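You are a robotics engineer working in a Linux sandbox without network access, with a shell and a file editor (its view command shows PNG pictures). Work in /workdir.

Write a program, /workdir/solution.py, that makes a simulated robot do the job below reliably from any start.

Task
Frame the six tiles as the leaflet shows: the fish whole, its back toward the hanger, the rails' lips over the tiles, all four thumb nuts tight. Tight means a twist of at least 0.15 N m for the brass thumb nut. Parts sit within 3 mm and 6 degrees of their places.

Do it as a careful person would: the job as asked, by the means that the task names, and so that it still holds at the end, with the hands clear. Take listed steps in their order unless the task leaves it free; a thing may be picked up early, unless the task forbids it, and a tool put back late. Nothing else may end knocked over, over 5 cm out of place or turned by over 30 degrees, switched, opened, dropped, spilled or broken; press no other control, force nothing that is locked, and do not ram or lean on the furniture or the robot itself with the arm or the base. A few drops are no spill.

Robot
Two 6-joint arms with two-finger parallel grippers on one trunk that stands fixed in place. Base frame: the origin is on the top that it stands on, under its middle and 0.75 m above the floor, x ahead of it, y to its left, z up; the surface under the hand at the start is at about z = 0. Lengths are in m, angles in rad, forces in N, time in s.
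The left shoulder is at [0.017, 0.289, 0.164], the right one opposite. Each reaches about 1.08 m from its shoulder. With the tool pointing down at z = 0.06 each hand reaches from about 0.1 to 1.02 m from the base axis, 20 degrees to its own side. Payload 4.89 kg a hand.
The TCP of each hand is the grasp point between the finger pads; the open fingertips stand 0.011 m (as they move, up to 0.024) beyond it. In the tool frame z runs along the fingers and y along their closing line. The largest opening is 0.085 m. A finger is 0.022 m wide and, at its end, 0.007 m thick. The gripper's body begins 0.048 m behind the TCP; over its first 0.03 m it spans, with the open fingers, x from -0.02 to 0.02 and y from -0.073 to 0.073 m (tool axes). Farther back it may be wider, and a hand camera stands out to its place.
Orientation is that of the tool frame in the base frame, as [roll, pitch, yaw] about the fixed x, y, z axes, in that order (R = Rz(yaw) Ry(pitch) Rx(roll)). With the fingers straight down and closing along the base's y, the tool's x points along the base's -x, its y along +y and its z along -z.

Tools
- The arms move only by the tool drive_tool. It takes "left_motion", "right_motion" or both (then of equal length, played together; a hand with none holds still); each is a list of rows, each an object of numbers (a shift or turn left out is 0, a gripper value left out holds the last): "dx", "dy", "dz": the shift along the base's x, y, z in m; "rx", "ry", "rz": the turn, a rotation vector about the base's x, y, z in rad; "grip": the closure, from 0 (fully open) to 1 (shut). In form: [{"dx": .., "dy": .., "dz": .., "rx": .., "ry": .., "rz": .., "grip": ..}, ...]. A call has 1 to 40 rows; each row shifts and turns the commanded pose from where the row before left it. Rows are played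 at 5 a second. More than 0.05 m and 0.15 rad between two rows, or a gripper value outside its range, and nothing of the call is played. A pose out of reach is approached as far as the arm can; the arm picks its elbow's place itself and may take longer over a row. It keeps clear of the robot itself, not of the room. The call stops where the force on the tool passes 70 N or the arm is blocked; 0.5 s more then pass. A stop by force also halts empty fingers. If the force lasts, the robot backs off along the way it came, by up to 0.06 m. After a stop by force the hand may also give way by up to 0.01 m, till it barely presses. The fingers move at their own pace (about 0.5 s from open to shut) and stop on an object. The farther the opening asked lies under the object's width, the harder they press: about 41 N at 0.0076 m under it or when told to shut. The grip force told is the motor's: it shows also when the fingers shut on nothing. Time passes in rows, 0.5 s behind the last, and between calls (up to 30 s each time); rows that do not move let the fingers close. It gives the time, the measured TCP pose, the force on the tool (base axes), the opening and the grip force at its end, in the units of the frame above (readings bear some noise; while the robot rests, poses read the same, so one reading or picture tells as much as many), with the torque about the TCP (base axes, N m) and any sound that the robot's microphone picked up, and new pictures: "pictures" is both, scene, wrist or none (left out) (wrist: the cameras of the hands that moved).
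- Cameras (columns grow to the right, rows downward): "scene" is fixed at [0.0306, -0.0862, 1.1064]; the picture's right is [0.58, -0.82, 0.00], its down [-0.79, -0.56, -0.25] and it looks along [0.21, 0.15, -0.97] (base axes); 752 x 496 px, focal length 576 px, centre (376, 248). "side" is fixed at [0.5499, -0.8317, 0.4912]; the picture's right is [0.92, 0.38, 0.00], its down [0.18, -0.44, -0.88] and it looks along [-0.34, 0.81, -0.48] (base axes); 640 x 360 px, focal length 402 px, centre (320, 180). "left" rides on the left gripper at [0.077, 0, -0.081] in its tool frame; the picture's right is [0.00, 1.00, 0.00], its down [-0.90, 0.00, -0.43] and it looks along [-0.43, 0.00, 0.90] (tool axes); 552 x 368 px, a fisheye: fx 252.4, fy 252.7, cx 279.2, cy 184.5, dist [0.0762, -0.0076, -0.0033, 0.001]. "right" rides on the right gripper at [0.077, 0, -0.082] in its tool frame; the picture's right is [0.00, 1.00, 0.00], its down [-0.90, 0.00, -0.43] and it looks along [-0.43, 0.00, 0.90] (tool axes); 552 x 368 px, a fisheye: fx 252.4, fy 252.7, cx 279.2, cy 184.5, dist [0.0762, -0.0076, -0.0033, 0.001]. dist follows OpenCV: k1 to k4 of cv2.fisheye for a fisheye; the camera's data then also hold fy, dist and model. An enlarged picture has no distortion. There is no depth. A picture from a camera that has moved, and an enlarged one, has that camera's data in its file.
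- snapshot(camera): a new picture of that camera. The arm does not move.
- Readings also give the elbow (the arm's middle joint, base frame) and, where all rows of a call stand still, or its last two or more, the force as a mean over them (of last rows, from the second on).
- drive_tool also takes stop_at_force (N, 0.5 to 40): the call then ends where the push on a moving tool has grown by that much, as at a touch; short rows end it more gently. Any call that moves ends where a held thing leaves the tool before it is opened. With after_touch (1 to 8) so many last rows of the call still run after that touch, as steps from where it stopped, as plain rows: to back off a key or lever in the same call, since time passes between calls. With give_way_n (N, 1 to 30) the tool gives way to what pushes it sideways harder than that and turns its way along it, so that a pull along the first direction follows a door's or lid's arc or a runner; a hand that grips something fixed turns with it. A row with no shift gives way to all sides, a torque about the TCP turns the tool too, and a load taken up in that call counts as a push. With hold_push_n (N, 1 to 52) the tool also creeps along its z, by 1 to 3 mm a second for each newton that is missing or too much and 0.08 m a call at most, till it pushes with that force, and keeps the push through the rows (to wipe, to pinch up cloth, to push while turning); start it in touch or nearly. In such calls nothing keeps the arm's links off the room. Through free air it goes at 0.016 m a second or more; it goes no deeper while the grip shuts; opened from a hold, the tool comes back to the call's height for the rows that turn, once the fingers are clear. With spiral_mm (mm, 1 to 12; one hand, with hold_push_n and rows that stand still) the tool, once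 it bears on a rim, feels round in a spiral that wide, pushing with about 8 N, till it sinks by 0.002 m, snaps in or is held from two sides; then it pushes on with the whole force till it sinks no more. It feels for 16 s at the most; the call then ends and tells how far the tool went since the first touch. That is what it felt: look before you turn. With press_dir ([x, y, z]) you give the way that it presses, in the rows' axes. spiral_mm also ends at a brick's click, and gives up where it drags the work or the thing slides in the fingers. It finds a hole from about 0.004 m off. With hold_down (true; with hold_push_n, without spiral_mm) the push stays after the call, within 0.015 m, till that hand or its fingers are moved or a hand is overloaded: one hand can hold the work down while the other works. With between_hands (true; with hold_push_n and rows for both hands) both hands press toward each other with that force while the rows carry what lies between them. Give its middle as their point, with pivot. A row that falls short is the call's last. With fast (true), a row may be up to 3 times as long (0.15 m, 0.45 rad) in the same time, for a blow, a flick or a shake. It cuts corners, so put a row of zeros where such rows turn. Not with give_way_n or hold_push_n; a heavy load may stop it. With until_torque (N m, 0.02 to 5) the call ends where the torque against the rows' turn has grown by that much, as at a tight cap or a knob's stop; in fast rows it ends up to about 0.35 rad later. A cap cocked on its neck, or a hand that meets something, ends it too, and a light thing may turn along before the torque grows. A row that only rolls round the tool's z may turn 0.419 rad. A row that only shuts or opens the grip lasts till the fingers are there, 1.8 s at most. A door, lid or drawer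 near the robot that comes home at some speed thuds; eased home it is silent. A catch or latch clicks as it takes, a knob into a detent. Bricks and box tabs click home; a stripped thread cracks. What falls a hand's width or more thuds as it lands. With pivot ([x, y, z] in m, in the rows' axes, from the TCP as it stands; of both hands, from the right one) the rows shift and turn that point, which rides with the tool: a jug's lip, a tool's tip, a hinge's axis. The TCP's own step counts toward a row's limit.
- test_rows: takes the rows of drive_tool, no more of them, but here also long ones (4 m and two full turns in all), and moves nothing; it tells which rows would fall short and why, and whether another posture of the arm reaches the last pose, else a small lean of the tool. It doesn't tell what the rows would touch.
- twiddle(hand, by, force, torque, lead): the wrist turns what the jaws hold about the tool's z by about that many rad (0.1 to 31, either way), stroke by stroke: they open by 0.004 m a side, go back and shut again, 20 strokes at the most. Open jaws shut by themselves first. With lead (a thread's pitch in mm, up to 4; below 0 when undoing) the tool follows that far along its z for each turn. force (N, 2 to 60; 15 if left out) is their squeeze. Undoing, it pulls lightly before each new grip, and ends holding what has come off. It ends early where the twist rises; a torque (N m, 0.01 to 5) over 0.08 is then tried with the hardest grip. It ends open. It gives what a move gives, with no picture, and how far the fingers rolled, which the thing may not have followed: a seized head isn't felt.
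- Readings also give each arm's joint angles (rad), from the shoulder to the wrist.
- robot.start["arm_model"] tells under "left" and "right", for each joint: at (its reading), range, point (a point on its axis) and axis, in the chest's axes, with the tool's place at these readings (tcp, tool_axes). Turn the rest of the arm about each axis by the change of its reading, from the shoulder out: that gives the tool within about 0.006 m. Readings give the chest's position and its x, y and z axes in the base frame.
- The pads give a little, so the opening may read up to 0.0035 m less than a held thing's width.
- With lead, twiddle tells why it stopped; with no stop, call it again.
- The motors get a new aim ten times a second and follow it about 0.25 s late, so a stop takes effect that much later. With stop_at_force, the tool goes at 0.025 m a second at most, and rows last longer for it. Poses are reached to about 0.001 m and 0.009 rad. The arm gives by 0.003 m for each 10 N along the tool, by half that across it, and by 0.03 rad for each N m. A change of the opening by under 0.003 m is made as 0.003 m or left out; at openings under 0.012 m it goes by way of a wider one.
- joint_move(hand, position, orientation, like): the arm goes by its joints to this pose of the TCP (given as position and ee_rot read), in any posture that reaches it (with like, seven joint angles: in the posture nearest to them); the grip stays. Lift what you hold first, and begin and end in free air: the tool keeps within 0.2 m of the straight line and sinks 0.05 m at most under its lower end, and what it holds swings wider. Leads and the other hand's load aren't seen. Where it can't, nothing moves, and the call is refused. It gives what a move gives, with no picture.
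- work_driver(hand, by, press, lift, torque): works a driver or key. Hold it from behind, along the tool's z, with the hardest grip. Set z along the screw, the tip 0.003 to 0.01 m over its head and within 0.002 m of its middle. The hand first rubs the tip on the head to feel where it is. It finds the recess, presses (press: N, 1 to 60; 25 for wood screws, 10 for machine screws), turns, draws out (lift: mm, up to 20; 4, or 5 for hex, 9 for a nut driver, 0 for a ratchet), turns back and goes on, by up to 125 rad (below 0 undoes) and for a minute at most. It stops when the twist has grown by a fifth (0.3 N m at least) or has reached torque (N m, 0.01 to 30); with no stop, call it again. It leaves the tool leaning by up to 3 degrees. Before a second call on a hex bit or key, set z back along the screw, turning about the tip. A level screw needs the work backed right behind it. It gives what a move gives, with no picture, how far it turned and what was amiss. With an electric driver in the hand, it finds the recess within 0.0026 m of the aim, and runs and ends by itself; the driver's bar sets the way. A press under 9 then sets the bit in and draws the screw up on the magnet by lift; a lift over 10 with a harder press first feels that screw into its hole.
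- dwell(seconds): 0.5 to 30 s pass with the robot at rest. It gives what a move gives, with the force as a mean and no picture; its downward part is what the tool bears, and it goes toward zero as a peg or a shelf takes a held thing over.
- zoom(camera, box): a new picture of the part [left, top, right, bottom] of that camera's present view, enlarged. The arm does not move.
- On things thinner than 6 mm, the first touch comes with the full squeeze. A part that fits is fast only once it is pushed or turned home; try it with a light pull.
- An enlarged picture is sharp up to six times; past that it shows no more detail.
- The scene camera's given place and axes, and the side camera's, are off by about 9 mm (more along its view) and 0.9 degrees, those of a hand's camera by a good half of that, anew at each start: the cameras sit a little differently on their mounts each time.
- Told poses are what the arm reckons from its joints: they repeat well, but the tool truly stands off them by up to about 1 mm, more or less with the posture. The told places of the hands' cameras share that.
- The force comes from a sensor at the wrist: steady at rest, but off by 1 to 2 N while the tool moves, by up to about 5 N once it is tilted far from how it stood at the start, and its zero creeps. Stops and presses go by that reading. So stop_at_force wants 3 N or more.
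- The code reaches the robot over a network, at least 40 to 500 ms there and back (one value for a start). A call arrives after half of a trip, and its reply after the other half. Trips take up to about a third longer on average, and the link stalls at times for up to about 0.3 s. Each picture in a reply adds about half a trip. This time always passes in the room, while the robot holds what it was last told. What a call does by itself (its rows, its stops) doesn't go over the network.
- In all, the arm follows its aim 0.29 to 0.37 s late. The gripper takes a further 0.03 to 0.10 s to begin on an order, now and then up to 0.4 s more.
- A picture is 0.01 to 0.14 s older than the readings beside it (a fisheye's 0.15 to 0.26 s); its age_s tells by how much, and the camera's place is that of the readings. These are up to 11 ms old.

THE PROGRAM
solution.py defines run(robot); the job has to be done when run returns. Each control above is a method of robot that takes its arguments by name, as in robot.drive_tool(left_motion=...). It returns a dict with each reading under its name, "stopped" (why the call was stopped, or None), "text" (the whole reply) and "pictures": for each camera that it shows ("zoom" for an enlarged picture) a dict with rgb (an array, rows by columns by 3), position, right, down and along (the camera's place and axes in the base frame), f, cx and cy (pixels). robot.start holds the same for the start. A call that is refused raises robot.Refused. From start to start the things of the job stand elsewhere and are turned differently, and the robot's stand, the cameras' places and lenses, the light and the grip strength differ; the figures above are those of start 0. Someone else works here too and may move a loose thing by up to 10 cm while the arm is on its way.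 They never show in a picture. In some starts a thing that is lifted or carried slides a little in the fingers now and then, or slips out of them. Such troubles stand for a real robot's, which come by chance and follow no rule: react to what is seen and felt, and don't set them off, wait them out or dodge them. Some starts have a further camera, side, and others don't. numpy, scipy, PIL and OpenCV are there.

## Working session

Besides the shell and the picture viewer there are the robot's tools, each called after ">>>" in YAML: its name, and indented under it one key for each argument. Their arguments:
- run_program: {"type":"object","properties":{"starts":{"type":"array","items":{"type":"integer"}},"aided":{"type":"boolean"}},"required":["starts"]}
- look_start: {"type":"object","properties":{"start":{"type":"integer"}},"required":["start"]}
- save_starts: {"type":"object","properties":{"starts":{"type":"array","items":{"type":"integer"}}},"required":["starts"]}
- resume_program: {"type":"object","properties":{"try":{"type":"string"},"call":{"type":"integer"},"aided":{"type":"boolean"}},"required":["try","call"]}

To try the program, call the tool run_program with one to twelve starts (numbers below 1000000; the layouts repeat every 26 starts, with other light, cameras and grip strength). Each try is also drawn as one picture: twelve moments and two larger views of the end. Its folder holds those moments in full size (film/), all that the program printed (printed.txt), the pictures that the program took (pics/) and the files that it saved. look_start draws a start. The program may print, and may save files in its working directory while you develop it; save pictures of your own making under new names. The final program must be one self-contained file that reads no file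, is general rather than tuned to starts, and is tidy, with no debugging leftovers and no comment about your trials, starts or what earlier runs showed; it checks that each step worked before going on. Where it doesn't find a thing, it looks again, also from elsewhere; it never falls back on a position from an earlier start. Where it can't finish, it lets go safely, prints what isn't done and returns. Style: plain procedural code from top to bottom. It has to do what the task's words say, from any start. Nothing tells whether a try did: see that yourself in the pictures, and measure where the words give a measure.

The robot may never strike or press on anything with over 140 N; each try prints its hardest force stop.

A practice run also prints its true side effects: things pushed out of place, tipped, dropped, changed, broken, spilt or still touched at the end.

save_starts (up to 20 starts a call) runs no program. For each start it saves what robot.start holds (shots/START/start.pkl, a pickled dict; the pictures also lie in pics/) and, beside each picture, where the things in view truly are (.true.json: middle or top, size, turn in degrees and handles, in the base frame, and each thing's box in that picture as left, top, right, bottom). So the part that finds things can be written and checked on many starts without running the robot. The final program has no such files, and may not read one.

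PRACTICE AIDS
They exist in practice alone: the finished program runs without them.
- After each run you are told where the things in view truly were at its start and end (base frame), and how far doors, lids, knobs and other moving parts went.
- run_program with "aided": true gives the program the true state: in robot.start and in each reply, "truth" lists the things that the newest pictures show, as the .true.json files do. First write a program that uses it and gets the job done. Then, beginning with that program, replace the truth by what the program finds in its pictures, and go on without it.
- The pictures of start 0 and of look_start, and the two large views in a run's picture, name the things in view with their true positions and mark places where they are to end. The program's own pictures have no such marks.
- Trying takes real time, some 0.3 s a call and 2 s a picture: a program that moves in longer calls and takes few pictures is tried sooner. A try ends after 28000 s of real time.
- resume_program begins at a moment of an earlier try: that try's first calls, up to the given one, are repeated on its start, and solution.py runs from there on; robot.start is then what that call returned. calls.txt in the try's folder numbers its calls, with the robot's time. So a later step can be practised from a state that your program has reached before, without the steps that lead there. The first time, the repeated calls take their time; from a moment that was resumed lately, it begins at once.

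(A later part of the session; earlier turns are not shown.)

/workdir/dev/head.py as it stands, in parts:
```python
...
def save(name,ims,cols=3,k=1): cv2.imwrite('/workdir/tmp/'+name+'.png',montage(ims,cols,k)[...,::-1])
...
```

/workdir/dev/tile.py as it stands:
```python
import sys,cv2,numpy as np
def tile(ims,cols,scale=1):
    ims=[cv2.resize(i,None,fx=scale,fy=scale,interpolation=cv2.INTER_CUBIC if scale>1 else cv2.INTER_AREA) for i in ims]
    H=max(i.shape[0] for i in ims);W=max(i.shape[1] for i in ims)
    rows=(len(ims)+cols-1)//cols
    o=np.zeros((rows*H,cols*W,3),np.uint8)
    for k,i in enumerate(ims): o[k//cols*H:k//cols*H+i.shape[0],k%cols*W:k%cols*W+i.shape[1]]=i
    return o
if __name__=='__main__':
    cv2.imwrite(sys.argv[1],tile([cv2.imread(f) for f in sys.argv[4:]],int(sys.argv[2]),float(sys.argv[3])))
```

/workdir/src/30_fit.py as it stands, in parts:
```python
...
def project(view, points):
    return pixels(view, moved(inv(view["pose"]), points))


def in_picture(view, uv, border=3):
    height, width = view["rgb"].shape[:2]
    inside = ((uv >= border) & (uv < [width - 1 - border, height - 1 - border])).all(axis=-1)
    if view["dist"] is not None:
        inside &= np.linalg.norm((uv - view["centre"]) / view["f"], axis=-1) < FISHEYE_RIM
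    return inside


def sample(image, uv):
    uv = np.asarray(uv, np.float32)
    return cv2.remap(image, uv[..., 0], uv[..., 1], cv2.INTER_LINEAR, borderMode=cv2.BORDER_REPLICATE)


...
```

```bash
cd /workdir && cat src/50_plan.py src/55_calibrate.py src/70_choose.py
```

```text
# ---------------------------------------------------------------- keeping clear
# Arms, pole and loads are stood in for by balls: rows of (x, y, z, radius). A load is a shape and its pose in the hand.

def other(hand):
    return HANDS[1 - HANDS.index(hand)]


def chain(a, b, radius, count):
    """Balls along the line from a to b, which may hold many lines."""
    centres = a[..., None, :] + np.linspace(0, 1, count)[:, None] * (b - a)[..., None, :]
    return np.concatenate([centres, np.full((*centres.shape[:-1], 1), radius)], axis=-1)


def up_the_hand(yaw, lean):
    return np.stack([np.cos(yaw) * np.sin(lean), np.sin(yaw) * np.sin(lean), np.cos(lean)], axis=-1)


def polar_of(hand, spots):
    """Spots as (the arm's heading, the wrist's distance from the arm's base, its height, its roll, the lean)."""
    wrist = spots[..., :3] + HAND_LENGTH * up_the_hand(spots[..., 3], spots[..., 4])
    offset = wrist[..., :2] - ARM_BASE[hand]
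    distance = np.maximum(np.linalg.norm(offset, axis=-1), WRIST_ASIDE + MM)
    heading = wrapped(np.arctan2(offset[..., 1], offset[..., 0]) - INWARD[hand] * np.arcsin(WRIST_ASIDE / distance))
    return np.stack([heading, distance, wrist[..., 2], spots[..., 3] - heading, spots[..., 4]], axis=-1)


def spots_from_polar(hand, polar):
    heading, distance, z, roll, lean = np.moveaxis(np.asarray(polar, float), -1, 0)
    bearing = heading + INWARD[hand] * np.arcsin(WRIST_ASIDE / distance)
    x, y = ARM_BASE[hand]
    wrist = np.stack([x + distance * np.cos(bearing), y + distance * np.sin(bearing), z], axis=-1)
    tcp = wrist - HAND_LENGTH * up_the_hand(roll + heading, lean)
    return np.concatenate([tcp, np.stack([roll + heading, lean], axis=-1)], axis=-1)


def arm_balls(hand, spots):
    """For each spot the balls of the arm's trunk end (base to elbow) and wrist end, and whether all are in reach."""
    heading, distance, z, roll, lean = polar_of(hand, spots).T
    ahead = np.stack([np.cos(heading), np.sin(heading), 0 * z], axis=1)
    aside = INWARD[hand] * np.stack([-np.sin(heading), np.cos(heading), 0 * z], axis=1)
    up = np.array([0, 0, 1.0])
    tip = np.arctan(np.tan(lean) * np.cos(roll))
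    link = np.cos(tip)[:, None] * ahead - np.sin(tip)[:, None] * up
    out, rise = np.sqrt(distance ** 2 - WRIST_ASIDE ** 2) - 0.1 * np.cos(tip), z + 0.1 * np.sin(tip) - 0.164
    span = np.hypot(out, rise)
    slope = np.arctan2(out, rise) - np.arccos(np.clip((0.425 ** 2 + span ** 2 - 0.392 ** 2) / (0.85 * span), -1, 1))
    hub = np.array([*ARM_BASE[hand], 0.164]) + 0 * ahead
    elbow = hub + 0.425 * (np.sin(slope)[:, None] * ahead + np.cos(slope)[:, None] * up)
    wrist = hub + out[:, None] * ahead + rise[:, None] * up
    trunk_end = [chain(hub - 0.15 * up, hub - 0.13 * up, 0.074, 2), chain(hub - 0.09 * up, hub + 0.015 * up, 0.062, 4),
                 chain(hub + 0.05 * aside, hub + 0.165 * aside, 0.065, 4),
                 chain(hub + 0.138 * aside, elbow + 0.138 * aside, 0.055, 11),
                 chain(elbow + 0.01 * aside, elbow + 0.15 * aside, 0.06, 4)]
    wrist_end = [chain(elbow + 0.007 * aside, wrist + 0.007 * aside, 0.043, 12),
                 chain(wrist - 0.015 * aside, wrist + WRIST_ASIDE * aside, 0.043, 5),
                 chain(wrist + WRIST_ASIDE * aside - 0.025 * link, wrist + WRIST_ASIDE * aside + 0.1 * link, 0.043, 5)]
    reached = (abs(heading) < 2.9) & (abs(roll) < WRIST_RANGE) & (span > 0.16) & (span < 0.795) & (distance > 0.22)
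    return np.concatenate(trunk_end, axis=1), np.concatenate(wrist_end, axis=1), bool(reached.all())


def hand_balls(spots, gap, load=None):
    """For each spot the balls of the gripper, its camera and the load."""
    half, tip = gap / MM / 2, -fingertip_drop(gap) / MM
    balls = [(0, 0, z, 42) for z in (90, 120, 150, 180, 210, 240, 270)]
    balls += [(-80, 0, 97, 22), (-84, 0, 117, 22), (-55, 0, 120, 14), (49, 0, 85, 19), (49, 0, 115, 19)]
    for side in (-1, 1):
        balls += [(x, side * (half + 3.5), tip + 3.5, 3.5) for x in (-8, 0, 8)]
        balls += [(x, side * (half + 5), tip + 12, 5.5) for x in (-6, 6)]
        balls += [(x, side * (half + 8), tip + 23, 8.5) for x in (-4, 4)]
        balls += [(0, side * (half + 9), tip + 36, 14), (0, side * (half * 0.8 + 22), 32, 18),
                  (0, side * (half * 0.3 + 42), 60, 21)]
    balls = np.array(balls, float) * MM
    if load is not None:
        (left, front, _), (right, back, top) = load[0]["outline"]
        radius, middle = 1.2 * top / 2 + 2 * MM, top / 2
        lines = [chain(np.array([left + middle, y, middle]), np.array([right - middle, y, middle]), radius,
                       1 + int((right - left) / 0.022)) for y in (front + middle, back - middle)]
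        balls = np.vstack([balls] + [np.c_[moved(load[1], line[:, :3]), line[:, 3]] for line in lines])
    centres = spots[:, None, :3] + balls[:, :3] @ Rotation.from_euler("ZY", spots[:, 3:]).inv().as_matrix()
    return np.concatenate([centres, np.broadcast_to(balls[:, 3:], (*centres.shape[:2], 1))], axis=-1)


def whole_arm(hand, spot):
    return np.concatenate([*arm_balls(hand, spot[None])[:2], hand_balls(spot[None], FULL_GAP)], axis=1)[0]


def arm_post(hand):
    """The balls of an arm that stay where they are however it turns."""
    return whole_arm(hand, np.array([0.4, 0, 0.2, 0, 0]))[:6]


def between(balls, others):
    """The least gap between two sets of balls."""
    balls = balls.reshape(-1, 4)
    return float((cdist(balls[:, :3], others[:, :3]) - balls[:, 3:] - others[:, 3]).min())


def from_things(balls, things):
    """The least gap between balls and things, given as (pose, shape) pairs."""
    balls = balls.reshape(-1, 4)
    return min([1.0] + [float((from_box(moved(inv(pose), balls[:, :3]), box) - balls[:, 3]).min())
                        for pose, shape in things for box in shape["bulk"]])


def from_leaflet(balls):
    """The least gap to the leaflet's stand, a wedge under the sloping sheet, and to the wall behind it."""
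    balls = balls.reshape(-1, 4)
    x, y, z = moved(inv(cell["leaflet"]), balls[:, :3]).T
    width, depth, height = LEAFLET
    beyond = np.stack([np.abs(x) - width / 2, (z * depth - y * height) / np.hypot(depth, height)])
    beyond[1] = np.maximum(beyond[1], z - height)
    wedge = np.linalg.norm(np.maximum(beyond, 0), axis=0) + np.minimum(beyond.max(axis=0), 0)
    wall = cell["leaflet"][0, 3] + WALL_BEHIND_LEAFLET - balls[:, 0]
    return float((np.minimum(wedge, wall) - balls[:, 3]).min())


def from_outskirts(balls):
    """The least gap to the space over the bench's far corners and ends, where other people's things stand."""
    return float(min((from_box(balls[..., :3], box) - balls[..., 3]).min() for box in OUTSKIRTS))


def clearance(hand, spots, gap, load=None, idle=None, travelling=False):
    """How far the arm keeps from the room, the robot itself and the idle arm at its spot; below 0 if it can't."""
    spots = np.atleast_2d(spots)
    trunk_end, wrist_end, reached = arm_balls(hand, spots)
    if not reached:
        return -1.0
    gripper = hand_balls(spots, gap, load)
    arm = np.concatenate([trunk_end, wrist_end, gripper], axis=1)
    own = np.linalg.norm(gripper[:, :, None, :3] - trunk_end[:, None, :, :3], axis=-1)
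    return float(min((own - gripper[:, :, None, 3] - trunk_end[:, None, :, 3]).min(), between(arm, POLE),
                     from_leaflet(arm), from_outskirts(gripper) + 0.015 if travelling else 1.0,
                     between(arm, arm_post(other(hand)) if idle is None else whole_arm(other(hand), idle))))


def aloft(spot, gap, load=None):
    """The spot drawn back to the lowest height at which the hand may travel there."""
    for z in TRAVEL_HEIGHTS:
        raised = at_height(spot, max(z, spot[2]))
        if from_outskirts(hand_balls(raised[None], gap, load)) > 0:
            break
    return raised


def leg(hand, start, end, swung):
    """Closely spaced spots from start to end, in a straight line or swung round the arm's base."""
    a, b = (polar_of(hand, start), polar_of(hand, end)) if swung else (start, end)
    length = np.linalg.norm((b - a)[:3] * ([max(a[1], b[1]), 1, 1] if swung else 1))
    count = int(np.ceil(max(length / 0.04, np.linalg.norm((end - start)[3:]) / 0.125, 1)))
    line = a + np.linspace(0, 1, count + 1)[1:, None] * (b - a)
    return spots_from_polar(hand, line) if swung else line


def find_path(hand, start, goal, gap, load=None, idle=None):
    """Spots that lead from start to goal with room to spare, or None. A cramped start is left the roomiest way."""
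    def room(spots):
        return clearance(hand, spots, gap, load, idle, travelling=True)

    if room(goal) < 0:
        return None
    generator = np.random.default_rng(0)
    routes = [[goal], [goal]]
    for _ in range(200):
        vias = []
        for share in np.sort(generator.uniform(-0.2, 1.2, generator.integers(1, 3))):
            via = start + np.clip(share + [0, 0, 0, *generator.normal(0, 0.5, 2)], 0, 1) * (goal - start)
            via[:2] += generator.normal(0, 0.1, 2)
            via[2] = generator.choice([via[2], via[2] + 0.04, max(start[2], goal[2]), via[2] + 0.12 * (load is None)])
            vias.append(via)
        routes.append(vias + [goal])
    routes.sort(key=lambda route: np.linalg.norm(np.diff([start, *route], axis=0) * [1, 1, 2, 0.2, 0.2], axis=1).sum())
    least = min(room(start), room(goal))
    for need in (min(0.02, least - 0.002), min(0.006, least - 0.003)):
        for number, route in enumerate(routes):
            path = np.vstack([leg(hand, a, b, number % 2) for a, b in zip([start, *route], route)])
            if path[:, 2].min() < min(start[2], goal[2]) - 0.003:
                continue
            if room(path[::-4]) >= need and room(path) >= need and room(path[min(2, len(path) - 1):]) >= 0:
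                return path
    return None


def travel(hand, goal, gap=None, load=None):
    """Takes the hand to the goal by a clear path, and tells whether it got there."""
    widest = max(gap or 0, gap_of(hand))
    lifted = aloft(spot_of(hand), widest, load)
    path = find_path(hand, lifted, goal, widest, load, spot_of(other(hand)))
    if path is None or move(hand, lifted, *path, gap=gap):
        return False
    if 0.003 < np.abs((spot_of(hand) - goal) * SPOT_SCALE).max() < 0.04:
        move(hand, goal)
    return bool(np.abs((spot_of(hand) - goal) * SPOT_SCALE).max() < 0.004)


def parking_spots(hand):
    """Spots where an idle arm may wait, turned outward by these angles, the handiest first."""
    return [spots_from_polar(hand, [-INWARD[hand] * np.radians(angle), distance, PARKING_HEIGHT + HAND_LENGTH, 0, 0])
            for angle, distance in ((65, 0.36), (100, 0.36), (30, 0.33), (130, 0.33), (160, 0.3), (-30, 0.3))]


def idle_places(hand, spots, gap, load=None):
    """Where the other arm may wait while this one is at these spots: its present spot first, if that will do."""
    places = [spot_of(other(hand))] + parking_spots(other(hand))
    rooms = [min(clearance(hand, spots, gap, load, place), 0.04) for place in places]
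    return [places[number] for number in np.argsort(-np.round(rooms, 3), kind="stable") if rooms[number] > 0.001]


def make_room(hand, spots, gap, load=None):
    """Parks the other arm where it leaves this one room at all these spots, and tells whether that worked."""
    idle = other(hand)
    for place in idle_places(hand, spots, gap, load):
        if np.allclose(spot_of(idle), place, atol=0.01) or travel(idle, place):
            return True
        if travel(hand, parking_spots(hand)[0]) and travel(idle, place):
            return True
    return False


def windings(hand, pose):
    """The spots for this pose of the hand, one for each way the wrist can be wound."""
    spots = [spot_for(pose, yaw_of(pose) + turns * 2 * np.pi) for turns in (-1, 0, 1)]
    return [spot for spot in spots if abs(polar_of(hand, spot)[3]) < WRIST_RANGE]

# ---------------------------------------------------------------- calibrating on the board

def board_points(margin):
    return outline_corners(SHAPES["board"], cell["board"], margin)


def viewing_spots(hand):
    """Spots over the board, high and low and all round, that leave the arm ample room."""
    spots = []
    for number, wrist in enumerate(np.radians([-150, -110, -75, -35, 0, 35, 75, 110, 150])):
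        over = np.array([*cell["board"][:2, 3], (0.11, 0.19)[number % 2], 0, 0])
        over[3] = polar_of(hand, over)[0] + wrist
        side = (0.055, 0.055, -0.055, -0.055)[number % 4]
        offsets = [(-0.03, side), (0.02, side), (-0.03, -side), (0.02, -side), (0, 0), (0.05, 0)]
        tries = [np.array([*moved(pose_of(over), [x, y, 0]), *over[3:]]) for x, y in offsets]
        spots += [spot for spot in tries if clearance(hand, spot, FULL_GAP) > 0.02][:1]
    return spots


def calibrate_hand(hand):
    """Finds how the hand's camera sits on its mount, and where the board lies, from views all round."""
    spots = viewing_spots(hand)
    if len(spots) < 4 or not make_room(hand, np.array(spots), FULL_GAP):
        return False
    views, fits = [], []
    for spot in spots:
        if not travel(hand, spot, gap=FULL_GAP):
            continue
        view = look(hand, board_points(0.025))
        found = sight_board(view)
        if found is not None:
            views.append(view)
            fits.append(found)
    if len(views) < 4:
        return False
    board = levelled(fits[-1], 0)
    corners = [(x, y, 0.02) for x, y in STUDS]

    def place(x, view):
        return view["pose"] @ inv(small_move(x)) @ inv(view["pose"]) @ board @ pose_at(x[6], x[7], 0, x[8])

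    def misses(x):
        gaps = [moved(place(x, view), corners) - moved(fit, corners) for view, fit in zip(views, fits)]
        return np.concatenate([np.ravel(gaps), 0.03 * x[:6]])

    rough = least_squares(misses, np.zeros(9), loss="cauchy", f_scale=2 * MM).x
    fine, share = fit_edges(views, SHAPES["board"], lambda x, view: place(rough + x, view), [0.005] * 3 + [0.01] * 6)
    x = rough + fine
    print("cal", hand, len(views), np.round(x * 1000, 1).tolist(), round(share, 2))
    if share < 0.6:
        return False
    cell["correction"][hand] = cell["correction"][hand] @ small_move(x)
    cell["board"] = board @ pose_at(x[6], x[7], 0, x[8])
    return True

# ---------------------------------------------------------------- choosing hand and grip
# A part and a slot are dicts of kind, colour and pose; a slot's pose is in the board's frame.

def slot_of(name, kind, pose, colour=None):
    return {"name": name, "kind": kind, "colour": colour, "pose": pose, "filled": False}


def leaflet_steps():
    """The slots in the leaflet's order, in groups whose order within is free."""
    tiles = [[slot_of(f"{colour} tile", "tile", pose_at(column * TILE_PITCH, row * TILE_PITCH / 2, BOARD_TOP), colour)]
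             for colour, (column, row) in TILE_PLACES.items()]
    x, y = STUDS[0]
    short = [slot_of(f"short rail at the {end}", "short rail", pose_at(side * x, 0, BOARD_TOP, side * np.pi / 2))
             for side, end in ((1, "tail"), (-1, "head"))]
    long = [slot_of(f"long rail at the {edge}", "long rail", pose_at(0, side * y, BOARD_TOP, (side > 0) * np.pi))
            for side, edge in ((1, "back"), (-1, "belly"))]
    nuts = [slot_of(f"thumb nut {number + 1}", "nut", pose_at(*stud, FRAME_TOP)) for number, stud in enumerate(STUDS)]
    return tiles + [short, long, nuts]


def fitted(but=None):
    """The parts that sit on the board, as (pose, shape) pairs."""
    return [(cell["board"] @ slot["pose"], SHAPES[slot["kind"]])
            for step in cell["steps"] for slot in step if slot["filled"] and slot is not but]


def things(but=None):
    loose = [(part["pose"], SHAPES[part["kind"]]) for part in cell["parts"] if part is not but]
    return loose + [(cell["board"], SHAPES["board"])] + fitted(but)


def grips(kind, lean=0.0, low=False):
    """The hand's poses on a part of this kind; with low, as far down it as the bench allows."""
    side, width, tip, turns = GRIPS[kind]
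    if low or lean:
        tip = 2.5 * MM + 11 * MM * abs(np.sin(lean))
    hand = pose_of([-14 * MM * np.sin(lean), 0, tip, 0, lean]) @ pose_at(z=fingertip_drop(width))
    return [pose_at(0, side, 0, 2 * np.pi * turn / turns) @ hand for turn in range(turns)]


def open_gap(kind):
    return GRIPS[kind][1] + GRIP_PLAY


def ease(hand, kind, grip, spots, others):
    """How roomy it is to come down to these spots and grip or let go there: 1 if amply, below 0 if not at all."""
    gap, load = open_gap(kind), (SHAPES[kind], inv(grip))
    way = np.vstack([np.linspace(spot, aloft(spot, gap, load), 3) for spot in spots])
    arm = clearance(hand, way, gap, load)
    if arm <= 0:
        return -1.0
    gripper = hand_balls(way, gap)
    over_bench = (gripper[..., 2] - gripper[..., 3])[gripper[..., 3] > 0.01].min()
    return min(1.0, arm / 0.015, from_things(gripper, others) / (5 * MM), over_bench / 0.012)


def picks(part, lean=0.0, low=False):
    """The ways to take a part: (ease, hand, the grip's number, the grip, the spot)."""
    found = [(ease(hand, part["kind"], grip, [spot], things(but=part)), hand, number, grip, spot)
             for hand in cell["hands"] for number, grip in enumerate(grips(part["kind"], lean, low))
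             for spot in windings(hand, part["pose"] @ grip)]
    return [pick for pick in found if pick[0] > 0]


def stand_off(slot, grip):
    """Where a tile is set down, in its slot's frame: far enough out for a finger, if a neighbour is in its way."""
    if slot["kind"] != "tile":
        return np.eye(4)
    column, row = TILE_PLACES[slot["colour"]]
    laid = {TILE_PLACES[s["colour"]] for step in cell["steps"] for s in step if s["filled"] and s["kind"] == "tile"}
    if abs(grip[1, 1]) > 0.5:
        return pose_at(0, row * STAND_OFF * ((column, -row) in laid))
    if not laid & {(column - 1, row), (column + 1, row)}:
        return np.eye(4)
    return pose_at(column * STAND_OFF, 0) if column else None


def puts(slot):
    """The ways to fill a slot: (ease, hand, the grip's number, the spot, the stroke a nut can be turned by, cost)."""
    found, kind = [], slot["kind"]
    for hand, (number, grip) in product(cell["hands"], enumerate(grips(kind))):
        offset = stand_off(slot, grip)
        for spot in [] if offset is None else windings(hand, cell["board"] @ slot["pose"] @ offset @ grip):
            for stroke in STROKES if kind == "nut" else [0.0]:
                sweep = np.linspace(spot, spot - [0, 0, 0, stroke, 0], 1 + int(stroke / 0.3))
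                cost = 0.5 * offset[:2, 3].any() - 0.3 * stroke
                found.append((ease(hand, kind, grip, sweep, []), hand, number, spot, stroke, cost))
                if found[-1][0] >= 1:
                    break
    return [put for put in found if put[0] > 0]


def plans(parts, slots, ways_in=None):
    """The ways to bring one of the parts straight to one of the slots, best first."""
    ways_in = ways_in or [(slot, put) for slot in slots for put in puts(slot)]
    found = []
    for part in parts:
        for pick_ease, hand, number, grip, pick in picks(part):
            for slot, (put_ease, put_hand, put_number, put, stroke, cost) in ways_in:
                if hand != put_hand or (number != put_number and slot["kind"] != "nut"):
                    continue
                effort = np.abs((put - pick) * SPOT_SCALE).sum() + np.abs((spot_of(hand) - pick) * SPOT_SCALE).sum()
                cost += 0.3 * effort + 4 * max(0, np.linalg.norm(pick[:2] - ARM_BASE[hand]) - 0.7)
                found.append({"part": part, "slot": slot, "hand": hand, "grip": grip, "pick": pick, "put": put,
                              "stroke": stroke, "ease": min(pick_ease, put_ease), "cost": cost})
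    return sorted(found, key=lambda plan: plan["cost"] - 4 * plan["ease"])


def free_places(part):
    """Poses on the bench with ample room all round for this part, the nearest first."""
    places = [pose_at(x, y, 0, yaw_of(part["pose"]) + turn) for x in np.arange(0.14, 0.43, 0.03)
              for y in np.arange(-0.33, 0.34, 0.03) for turn in np.radians([0, 45, -45, 90, -90])]
    places.sort(key=lambda pose: apart(pose, part["pose"]) + 0.04 * abs(wrapped(yaw_of(inv(pose) @ part["pose"]))))
    low, high = SHAPES[part["kind"]]["outline"]
    line = chain(np.array([low[0] + high[1], 0, 0]), np.array([high[0] - high[1], 0, 0]), 1.3 * high[1], 6)
    for pose in places:
        balls = np.c_[moved(pose, line[:, :3]), line[:, 3]]
        if from_things(balls, things(but=part)) > 0.025 and from_leaflet(balls) > 0.04:
            yield pose


def detours(parts, slots):
    """Ways to move a part that lies awkwardly to a free place, from which it can be taken upright; best first."""
    ways_in = [(slot, put) for slot in slots for put in puts(slot)]
    ways_out = [(part, lean, pick) for part in parts for lean in LEANS for pick in picks(part, lean, low=True)]
    ways_out.sort(key=lambda way: 0.5 * abs(way[1]) - way[2][0])
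    enough = 0.95 * max([put[0] for _, put in ways_in], default=2)
    for part, _, (pick_ease, hand, _, grip, pick) in ways_out[:12]:
        for pose in islice(free_places(part), 150):
            put = spot_for(pose @ grip, pick[3])
            if ease(hand, part["kind"], grip, [put], things(but=part)) < 1:
                continue
            former, part["pose"] = part["pose"], pose
            onward = plans([part], slots, ways_in)
            part["pose"] = former
            if onward and onward[0]["ease"] >= enough:
                yield {"part": part, "slot": None, "hand": hand, "grip": grip, "pick": pick, "put": put, "ease": pick_ease}
                break
```

```bash
cd /workdir && cat dev/head.py dev/truth.py dev/collect.py dev/feas.py dev/build.sh && cat tmp/x3.py
```

```text
import glob,pickle,sys
for f in sorted(glob.glob('/workdir/src/*.py')): exec(compile(open(f).read(),f,'exec'))
sys.path.insert(0,'/workdir/dev')
from tile import tile as montage
def ortho(view,pose,z,x0,x1,y0,y1,res):
    xs=np.arange(x0,x1,res)+res/2; ys=np.arange(y1,y0,-res)-res/2
    X,Y=np.meshgrid(xs,ys); P=np.stack([X,Y,0*X+z],-1)
    return sample(view['rgb'],project(view,moved(pose,P)))
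def overlay(view,shape,pose,k=1,img=None,col=(255,0,0)):
    im=cv2.resize(view['rgb'],None,fx=k,fy=k,interpolation=cv2.INTER_CUBIC) if img is None else img
    p,d,r=edge_samples(view,shape,pose)
    for u in project(view,moved(pose,p)): cv2.circle(im,tuple(int(a) for a in np.round(((u+.5)*k-.5)*16)),10,col,-1,cv2.LINE_AA,4)
    return im
def save(name,ims,cols=3,k=1): cv2.imwrite('/workdir/tmp/'+name+'.png',montage(ims,cols,k)[...,::-1])
import json,time
exec(open('/workdir/dev/truth.py').read())
def layout(n):
    T=[]
    for f in glob.glob(f'/workdir/shots/{n}/pics/*.true.json'):
        for t in truth_list(json.load(open(f))['things']):
            if not any(t['kind']==u['kind'] and apart(t['pose'],u['pose'])<.003 for u in T): T.append(t)
    if not any(t['kind']=='leaflet' for t in T): T.append(dict(kind='leaflet',colour=None,pose=pose_at(.49,.03,0,-np.pi/2),guess=1))
    return T
def fake_start(n):
    class R: start=pickle.load(open(f'/workdir/shots/{n}/start.pkl','rb'))
    begin(R); return R
def truth_list(T):
    out=[]
    for t in T:
        p=pose_at(t['centre'][0],t['centre'][1],0,np.radians(t['yaw'])); n=t['name']
        if 'backboard' in n: out.append(dict(kind='board',colour=None,pose=p@pose_at(0,-.011)))
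        elif 'tile picture leaflet' in n: out.append(dict(kind='leaflet',colour=None,pose=p@pose_at(0,-.0965)))
        elif 'picture tile' in n: out.append(dict(kind='tile',colour=n.split()[0],pose=p))
        elif 'frame rail' in n: out.append(dict(kind=n.split()[0]+' rail',colour=None,pose=p@pose_at(0,-.002)))
        elif 'thumb nut' in n: out.append(dict(kind='nut',colour=None,pose=p))
    return out
import pickle
D=[]
def shot(tag,camera,points=None,box=None):
    if points is not None: box=framing(camera,points)
    r=call('snapshot',camera=camera) if box is None else call('zoom',camera=camera,box=box)
    pic=r['pictures'][camera if box is None else 'zoom']
    v=view_from(camera,pic); v.pop('log'); v.update(tag=tag,camera=camera,truth=truth_list(r.get('truth',[])),spots={h:spot_of(h) for h in HANDS}); D.append(v); return v
def run(robot):
  try:
    begin(robot); T=truth_list(robot.start['truth'])
    cell['leaflet']=([t['pose'] for t in T if t['kind']=='leaflet']+[pose_at(.47,0,0,-np.pi/2)])[0]
    shot('start','scene'); shot('start','left'); shot('start','right')
    for h in HANDS:
        s=spot_of(h); move(h,np.array([min(s[0],.38),*s[1:]]))
    for k in (2,0,1):
      for h in HANDS:
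        if not travel(h,parking_spots(h)[k]): print('park failed',h,k)
      shot('park%d'%k,'scene')
    T=shot('parked','scene')['truth']
    cell['board']=[t for t in T if t['kind']=='board'][0]['pose']
    for x0,x1 in ((-.06,.32),(.24,.62)):
        for y0,y1 in ((-.58,-.12),(-.23,.23),(.12,.58)):
            shot('zoom','scene',np.array([[x,y,0] for x in (x0,x1) for y in (y0,y1)]))
    for h in HANDS:
        S=viewing_spots(h); ok=make_room(h,np.array(S),FULL_GAP); n=0
        for s in S:
            if travel(h,s): shot('cal',h,board_points(.035)); n+=1
        if n<7: print('cal',h,len(S),ok,n)
    T=[t for t in T if t['kind'] not in('board','leaflet')]
    todo=[]
    for t in T:
        opts=[]
        for h in HANDS:
            for yaw in {'tile':(0,90,180,270),'nut':range(0,360,45)}.get(t['kind'],(0,180)):
                for a in windings(h,t['pose']@pose_at(0,0,.085,np.radians(yaw))):
                    opts.append((min(clearance(h,a,.06),.04)-.02*np.linalg.norm(a[:2]-ARM_BASE[h])-.002*abs(a[3]),h,a))
        todo.append((*max(opts,key=lambda o:o[0]),t))
    for r,h,a,t in sorted(todo,key=lambda o:o[1],reverse=True):
        a=aloft(a,.06)
        if not (make_room(h,a[None],.06) and travel(h,a,gap=.06)): print('no way',h,t['kind']); continue
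        shot('part',h,outline_corners(SHAPES[t['kind']],t['pose'],.03))['target']=t
        if t['kind']!='tile' or t['colour'] in('pink','green'): shot('wide',h)
  finally:
    pickle.dump(D,open('D.pkl','wb'))
exec(open('/workdir/dev/head.py').read())
for n in (map(int,sys.argv[1:]) if sys.argv[1:] else range(26)):
    fake_start(n); T=layout(n); t0=time.time()
    cell.update(steps=leaflet_steps(),hands=HANDS,leaflet=[t for t in T if t['kind']=='leaflet'][0]['pose'],board=[t for t in T if t['kind']=='board'][0]['pose'],parts=[t for t in T if t['kind'] in GRIPS])
    at={h:parking_spots(h)[0] for h in HANDS}; spot_of=lambda h:at[h]
    out=[len(cell['parts'])]
    def route(p):
        h=p['hand']; k=p['part']['kind']; g=open_gap(k); L=(SHAPES[k],inv(p['grip'])); a,b=aloft(p['pick'],g,L),aloft(p['put'],g,L)
        I=idle_places(h,np.array([p['pick'],a,b,p['put']]),g,L)
        if not I: return 'noidle'
        if find_path(other(h),at[other(h)],I[0],FULL_GAP,None,at[h]) is None: 
            at[h]=parking_spots(h)[0]
            if find_path(other(h),at[other(h)],I[0],FULL_GAP,None,at[h]) is None: return 'nopark'
        at[other(h)]=I[0]
        if find_path(h,at[h],a,g,None,I[0]) is None: return 'nopath1'
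        if find_path(h,a,b,g,L,I[0]) is None: return 'nopath2'
        at[h]=b
    for step in cell['steps']:
        for _ in step:
            S=[s for s in step if not s['filled']]; P=[p for p in cell['parts'] if p['kind']==S[0]['kind'] and p['colour']==S[0]['colour']]
            if not P: out.append('missing '+S[0]['name']); continue
            L=plans(P,S)
            if not L or L[0]['ease']<.5:
                d=next(detours(P,S),None)
                out.append(f"{S[0]['name']}: direct {L and round(L[0]['ease'],2)} detour {d and (d['hand'],round(d['ease'],2),round(np.degrees(d['pick'][4])),np.round(d['pick'][:2],2).tolist(),np.round(d['put'][:2],2).tolist(),route(d))}")
                if d and (not L or d['ease']>L[0]['ease']): d['part']['pose']=pose_of(d['put'])@inv(d['grip']); L=plans(P,S)
            if not L: out.append('FAIL'); continue
            p=L[0]; r=route(p)
            if r or p['ease']<.6 or (p['stroke'] and p['stroke']<1.5): out.append((p['slot']['name'],r,round(p['ease'],2),round(p['stroke'],1)))
            p['slot']['filled']=True; cell['parts'][:]=[x for x in cell['parts'] if x is not p['part']]
    print(n,round(time.time()-t0),out,flush=True)
#!/bin/bash
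# usage: build.sh [extra files...]
cd /workdir; (for f in src/*.py "$@"; do cat $f; echo; done) | python3 -c "
import sys,re
t=sys.stdin.read()
t=re.sub(r'\n+(# -{20,})',r'\n\n\n\1',t).rstrip()+'\n'
open('solution.py','w').write(t)"
python3 -m py_compile solution.py
import pickle
def truth_parts(robot):
    T=robot.start['truth']
    for t in T:
        p=pose_at(t['centre'][0],t['centre'][1],0,np.radians(t['yaw'])); n=t['name']
        if 'backboard' in n: cell['board']=p@pose_at(0,-.011)
        elif 'leaflet' in n: cell['leaflet']=p@pose_at(0,-.0965)
        elif 'picture tile' in n: cell['parts'].append(dict(kind='tile',colour=n.split()[0],pose=p))
        elif 'rail' in n: cell['parts'].append(dict(kind=n.split()[0]+' rail',colour=None,pose=p@pose_at(0,-.002)))
        elif 'nut' in n: cell['parts'].append(dict(kind='nut',colour=None,pose=p))
def sight_board(view):
    p,s=fit_pose([view],SHAPES['board'],cell['board'],[.01,.01,.01,.02,.02,.03],.014,.03)
    return p if s>.6 else None
def fmt(p): return np.round(p[:3,3]*1000,2).tolist()+np.round(np.degrees(Rotation.from_matrix(p[:3,:3]).as_rotvec()),2).tolist()
GR={'tile':(0,48,4.5),'short rail':(2.1,25.8,9.5),'long rail':(2.1,25.8,9.5),'nut':(0,24,5)}
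D={}; placed=[]
def near(hand,pose):
    w=windings(hand,pose); return min(w,key=lambda s:abs(s[3]-spot_of(hand)[3]))
def do(part,slot,yaws,tag):
    kind=part['kind']; sh=SHAPES[kind]; gy,w,tip=np.array(GR[kind])*MM; gap=w+.011
    opts=[]
    for hand in ('left',):
        for yaw in yaws:
            g=pose_at(0,gy,tip+fingertip_drop(w),np.radians(yaw))
            for a in windings(hand,part['pose']@g):
                for b in windings(hand,cell['board']@slot@g):
                    r=clearance(hand,np.array([a,b,at_height(a,.085),at_height(b,.085)]),gap)
                    opts.append((min(r,.04)-.002*abs(a[3]-b[3])-(kind=='nut')*.01*abs(polar_of(hand,b)[3])-.02*np.linalg.norm(a[:2]-ARM_BASE[hand]),hand,g,a,b))
    _,hand,g,a,b=max(opts,key=lambda o:o[0])
    assert make_room(hand,np.array([a,b,at_height(a,.085),at_height(b,.085)]),gap)
    assert travel(hand,at_height(a,.085),gap=.085)
    v=look(hand,outline_corners(sh,part['pose'],.012)); D[tag+'pre']=v
    p,s=fit_pose([v],sh,part['pose'],[.003,.003,.0007,.005,.005,.05 if kind!='nut' else 1e-4],.006,.05 if kind!='nut' else 0)
    pass#,fmt(inv(part['pose'])@p),round(s,2))
    a=near(hand,levelled(p,0)@g)
    move(hand,at_height(a,a[2]+.02),gap=gap); settle(hand,at_height(a,a[2]+.02))
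    st=move(hand,a,stop_at_force=5); set_gap(hand,0)
    held=inv(hand_pose(hand))@p
    pass#,st,gap_of(hand),cell['reading'][hand+'_finger_force'],cell['reading'][hand+'_ft_force'])
    assert travel(hand,at_height(b,.08),load=(sh,held))
    for zb in (None,{'tile':.027,'nut':.040}.get(kind,.040),0):
        hp=hand_pose(hand)
        v=look(hand,outline_corners(sh,hp@held,.005)); D[tag+'held%s'%zb]=v
        q,s=fit_pose([v],sh,hp@held,[.002,.001,.001,.02,.05,.02 if kind!='nut' else 1e-4]); h2=inv(hp)@q
        vb=look(hand,board_points(.005)); vb['blockers']+=[(q,sh)]+[(cell['board']@a_,b_) for a_,b_ in placed]; D[tag+'board%s'%zb]=vb
        B,sb=fit_pose([vb],SHAPES['board'],cell['board'],[.002,.002,.001,.003,.003,.02],.004,.02)
        if zb: print(tag,'held',fmt(inv(held)@h2),round(s,2),'board',fmt(inv(cell['board'])@B),round(sb,2))
        goal=near(hand,B@slot@inv(levelled(h2,h2[2,3])))
        if zb: print('   miss',np.round((goal-spot_of(hand))*[1000,1000,1000,57.3],2))
        if zb is None: settle(hand,goal+[0,0,{'tile':.027,'nut':.040}.get(kind,.040)-slot[2,3],0]); 
        elif zb: settle(hand,at_height(goal,spot_of(hand)[2])); break
    st=move(hand,shifted(hand,dz=goal[2]-spot_of(hand)[2]-.002),stop_at_force=4 if 'rail' not in kind else 10,pace=.004)
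    print('  down',bool(st),round((spot_of(hand)[2]-goal[2])*1000,2),cell['reading'][hand+'_ft_force'])
    D[tag+'down']=look(hand,outline_corners(sh,B@slot,.012))
    if kind=='nut':
        for i in range(3):
            r=call('twiddle',hand=hand,by=31,force=15,torque=.22,lead=1.0); print(r['text'][-160:].replace('\n',' | '),r[hand+'_moment'],r[hand+'_finger_gap']); print(spot_of(hand),goal)
            D[tag+'tw%d'%i]=look(hand,outline_corners(sh,B@slot,.03))
            if 'tight' in r['text'] or 'twist' in r['text']: break
    else: set_gap(hand,w+.005)
    move(hand,at_height(spot_of(hand),.085)); set_gap(hand,.085)
    vb=look(hand,board_points(.005)); placed.append((slot,sh)); bl=list(vb['blockers']); vb['blockers']+=[(cell['board']@a_,b_) for a_,b_ in placed]
    B,sb=fit_pose([vb],SHAPES['board'],cell['board'],[.002,.002,.001,.003,.003,.02],.004,.02)
    vb['blockers']=vb['blockers'][:-1]
    q,s=fit_pose([vb],sh,B@slot,[.002,.002,.002,.03,.03,.03 if kind!='nut' else 1e-4]); D[tag+'after']=vb
    print('  after',fmt(inv(B@slot)@q),round(s,2),'board',fmt(inv(cell['board'])@B),round(sb,2))
    cell['board']=levelled(B,0); cell['parts'][:]=[x for x in cell['parts'] if x is not part]
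def run(robot):
  try:
    begin(robot); truth_parts(robot)
    for h in HANDS: print('park',travel(h,parking_spots(h)[0]))
    D['scene']=look('scene')
    print(calibrate_hand('left'))
    P=lambda k,c=None:[p for p in cell['parts'] if p['kind']==k and p['colour']==c][0]
    for c,y in (('pink',(0,90,180,270)),('blue',(0,180)),('yellow',(0,180)),('purple',(90,270))):
        col,row=TILE_PLACES[c]; do(P('tile',c),pose_at(col*.051,row*.0255,.014),y,c)
    for s in (1,-1): do(P('short rail'),pose_at(s*.0871,0,.014,s*np.pi/2),(0,180),'short%d'%s)
    for s in (1,-1): do(P('long rail'),pose_at(0,s*.0616,.014,(s>0)*np.pi),(0,180),'long%d'%s)
    for i in range(2): do(P('nut'),pose_at(*STUDS[i],.029),range(0,360,30),'nut%d'%i)
  finally:
    for v in D.values(): v.pop('log',None)
    pickle.dump(D,open('D.pkl','wb'))
```

View /workdir/start0/pics/000_scene.png

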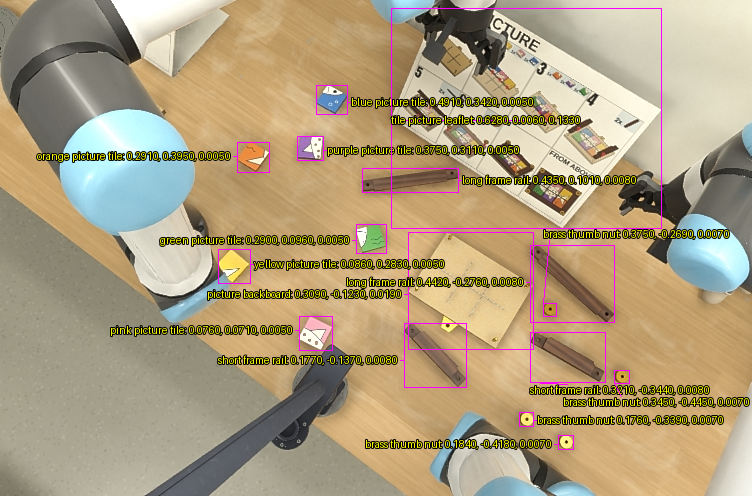

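```bash
cd /workdir && cat > tmp/v.py <<'E'
exec(open('/workdir/dev/head.py').read())
files=sorted(glob.glob('runs/010_start*/D.pkl')+glob.glob('runs/016_start*/D.pkl'))
ims=[]
for f in files[int(sys.argv[1]):int(sys.argv[2])]:
    D=pickle.load(open(f,'rb'))
    Z=[v for v in D if v['tag']=='zoom']
    res=.0016
    xs=np.arange(-.06,.64,res); ys=np.arange(.58,-.58,-res)
    X,Y=np.meshgrid(xs,ys); P=np.stack([X,Y,0*X+.01],-1)
    im=np.zeros((*X.shape,3),np.uint8)
    for v in Z:
        uv=project(v,P); m=in_picture(v,uv,0); im[m]=sample(v['rgb'],uv)[m]
    im=np.ascontiguousarray(im); cv2.putText(im,f.split('/')[1],(5,20),0,.6,(255,0,0),2)
    ims.append(im)
    print(f,[(v['rgb'].shape[:2],int(v['f'][0])) for v in Z], [v['tag'] for v in D].count('cal'))
save('a',ims,4)
E
python3 tmp/v.py 0 8
```

```text
runs/010_start0/D.pkl [((496, 752), 1301), ((496, 752), 918), ((496, 752), 1002), ((496, 752), 940), ((496, 752), 1024), ((496, 752), 1138)] 18
runs/010_start1/D.pkl [((496, 752), 1441), ((496, 752), 1234), ((496, 752), 1013), ((496, 752), 1023), ((496, 752), 1085), ((496, 752), 1150)] 18
runs/010_start2/D.pkl [((496, 752), 1229), ((496, 752), 932), ((496, 752), 1058), ((496, 752), 943), ((496, 752), 1072), ((496, 752), 1204)] 18
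runs/010_start3/D.pkl [((496, 752), 1121), ((496, 752), 923), ((496, 752), 1029), ((496, 752), 888), ((496, 752), 991), ((496, 752), 1104)] 18
runs/010_start4/D.pkl [] 0
runs/010_start5/D.pkl [((496, 752), 916), ((496, 752), 1050), ((496, 752), 1189), ((496, 752), 1261), ((496, 752), 912), ((496, 752), 1045)] 9
runs/010_start6/D.pkl [((496, 752), 1194), ((496, 752), 1164), ((496, 752), 1131), ((496, 752), 1331), ((496, 752), 1288), ((496, 752), 1259)] 18
runs/010_start7/D.pkl [((496, 752), 1330), ((496, 752), 1321), ((496, 752), 1313), ((496, 752), 1426), ((496, 752), 1416), ((496, 752), 1407)] 18
```

View /workdir/tmp/a.png

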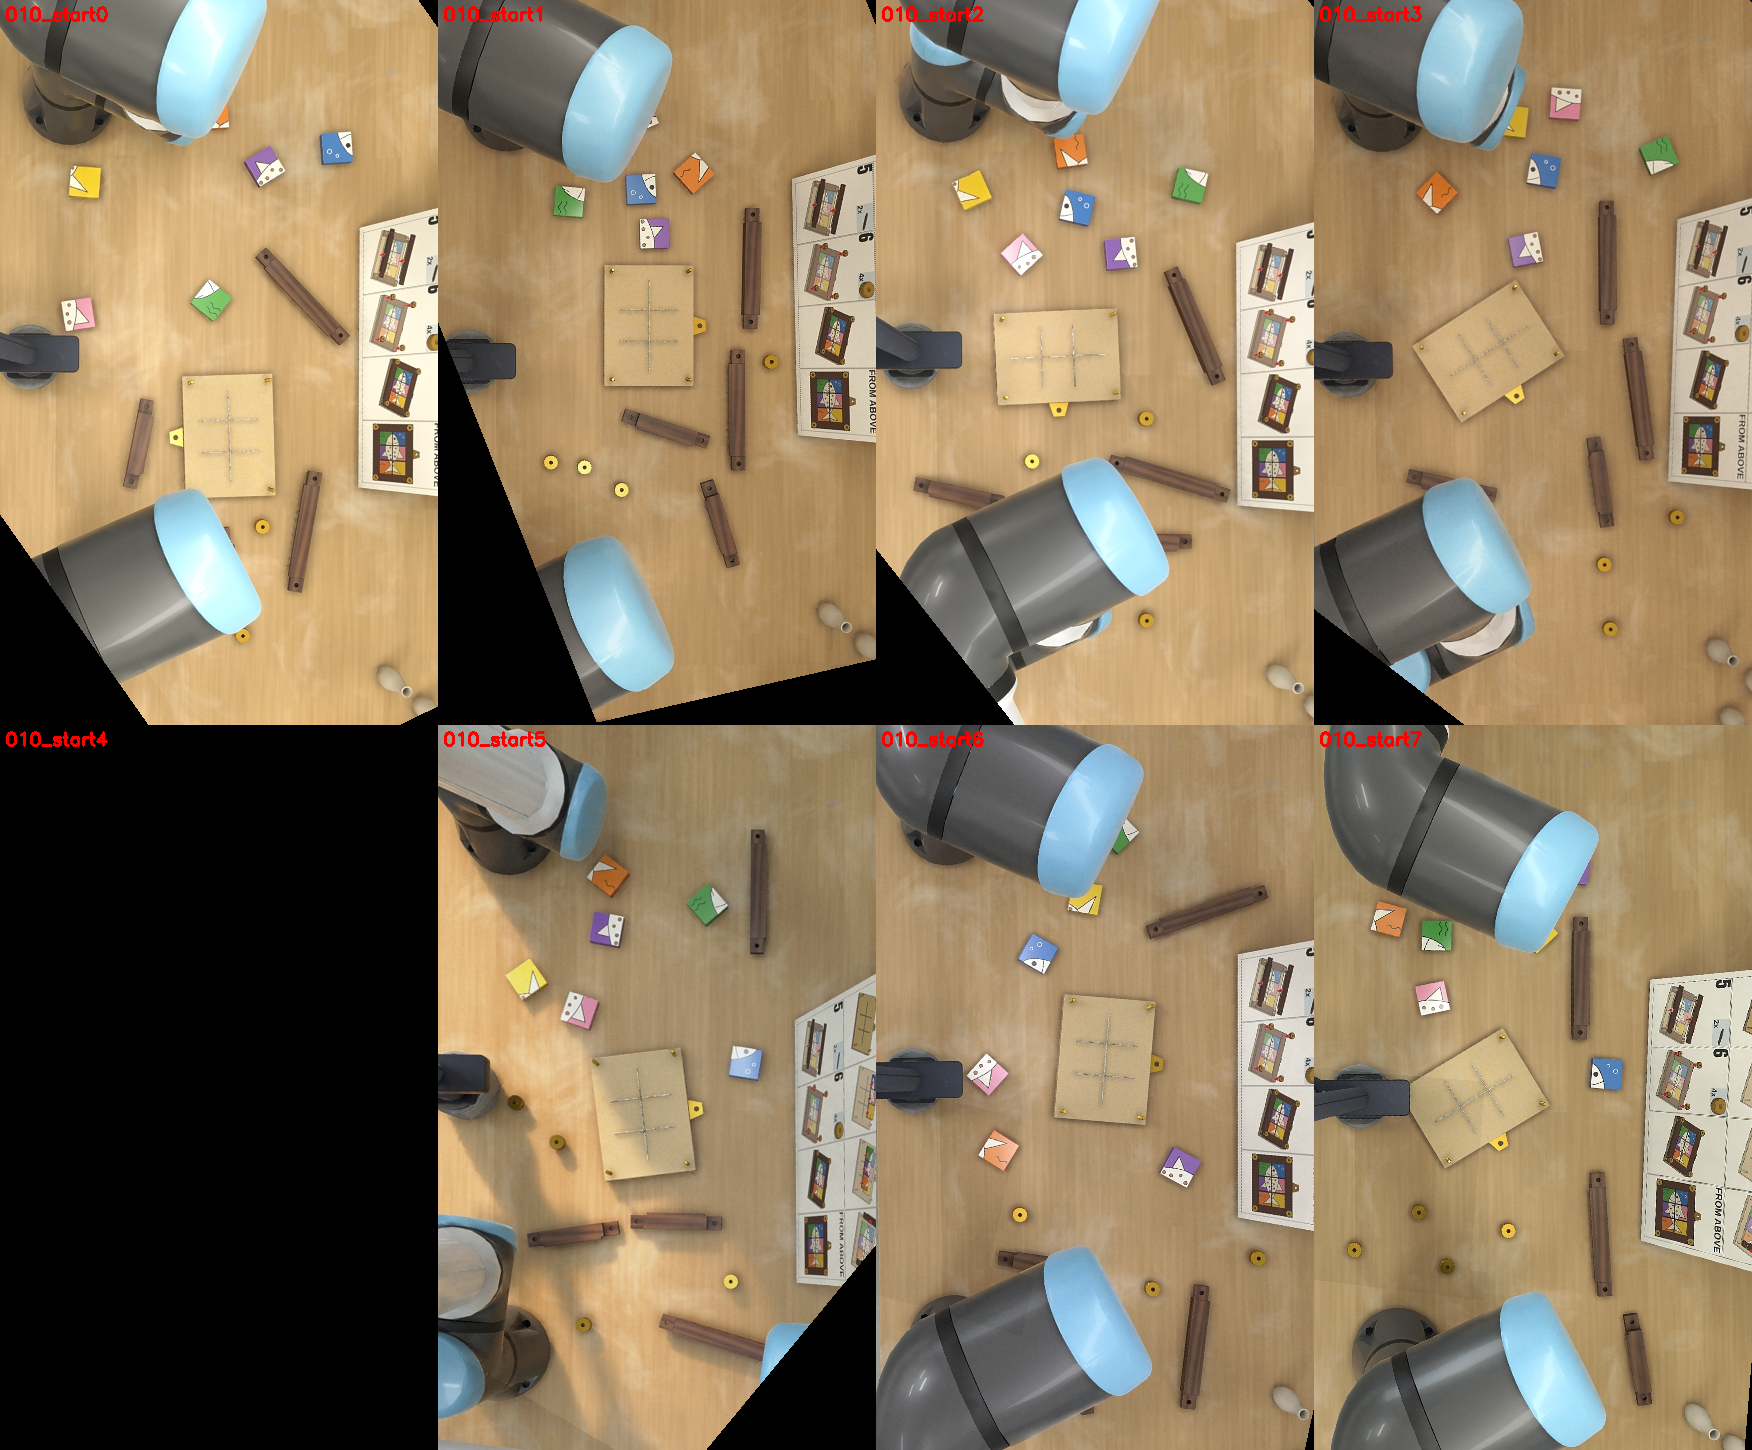

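```bash
cd /workdir && cat > tmp/v2.py <<'E'
exec(open('/workdir/dev/head.py').read())
files=sorted(glob.glob('runs/016_start*/D.pkl'))
ims=[]
for f in files[int(sys.argv[1]):int(sys.argv[2])]:
    D=pickle.load(open(f,'rb'))
    for tag in ('start','park2','park0','park1'):
      Z=[v for v in D if v['tag']==tag and v['camera']=='scene']
      res=.0022
      xs=np.arange(-.06,.64,res); ys=np.arange(.58,-.58,-res)
      X,Y=np.meshgrid(xs,ys); P=np.stack([X,Y,0*X+.01],-1)
      im=np.zeros((*X.shape,3),np.uint8)
      for v in Z:
        uv=project(v,P); m=in_picture(v,uv,0); im[m]=sample(v['rgb'],uv)[m]
      im=np.ascontiguousarray(im); cv2.putText(im,f.split('/')[1][9:]+tag,(5,20),0,.6,(255,0,0),2)
      ims.append(im)
save('a',ims,4)
E
python3 tmp/v2.py 0 3
```

```text
(no output)
```

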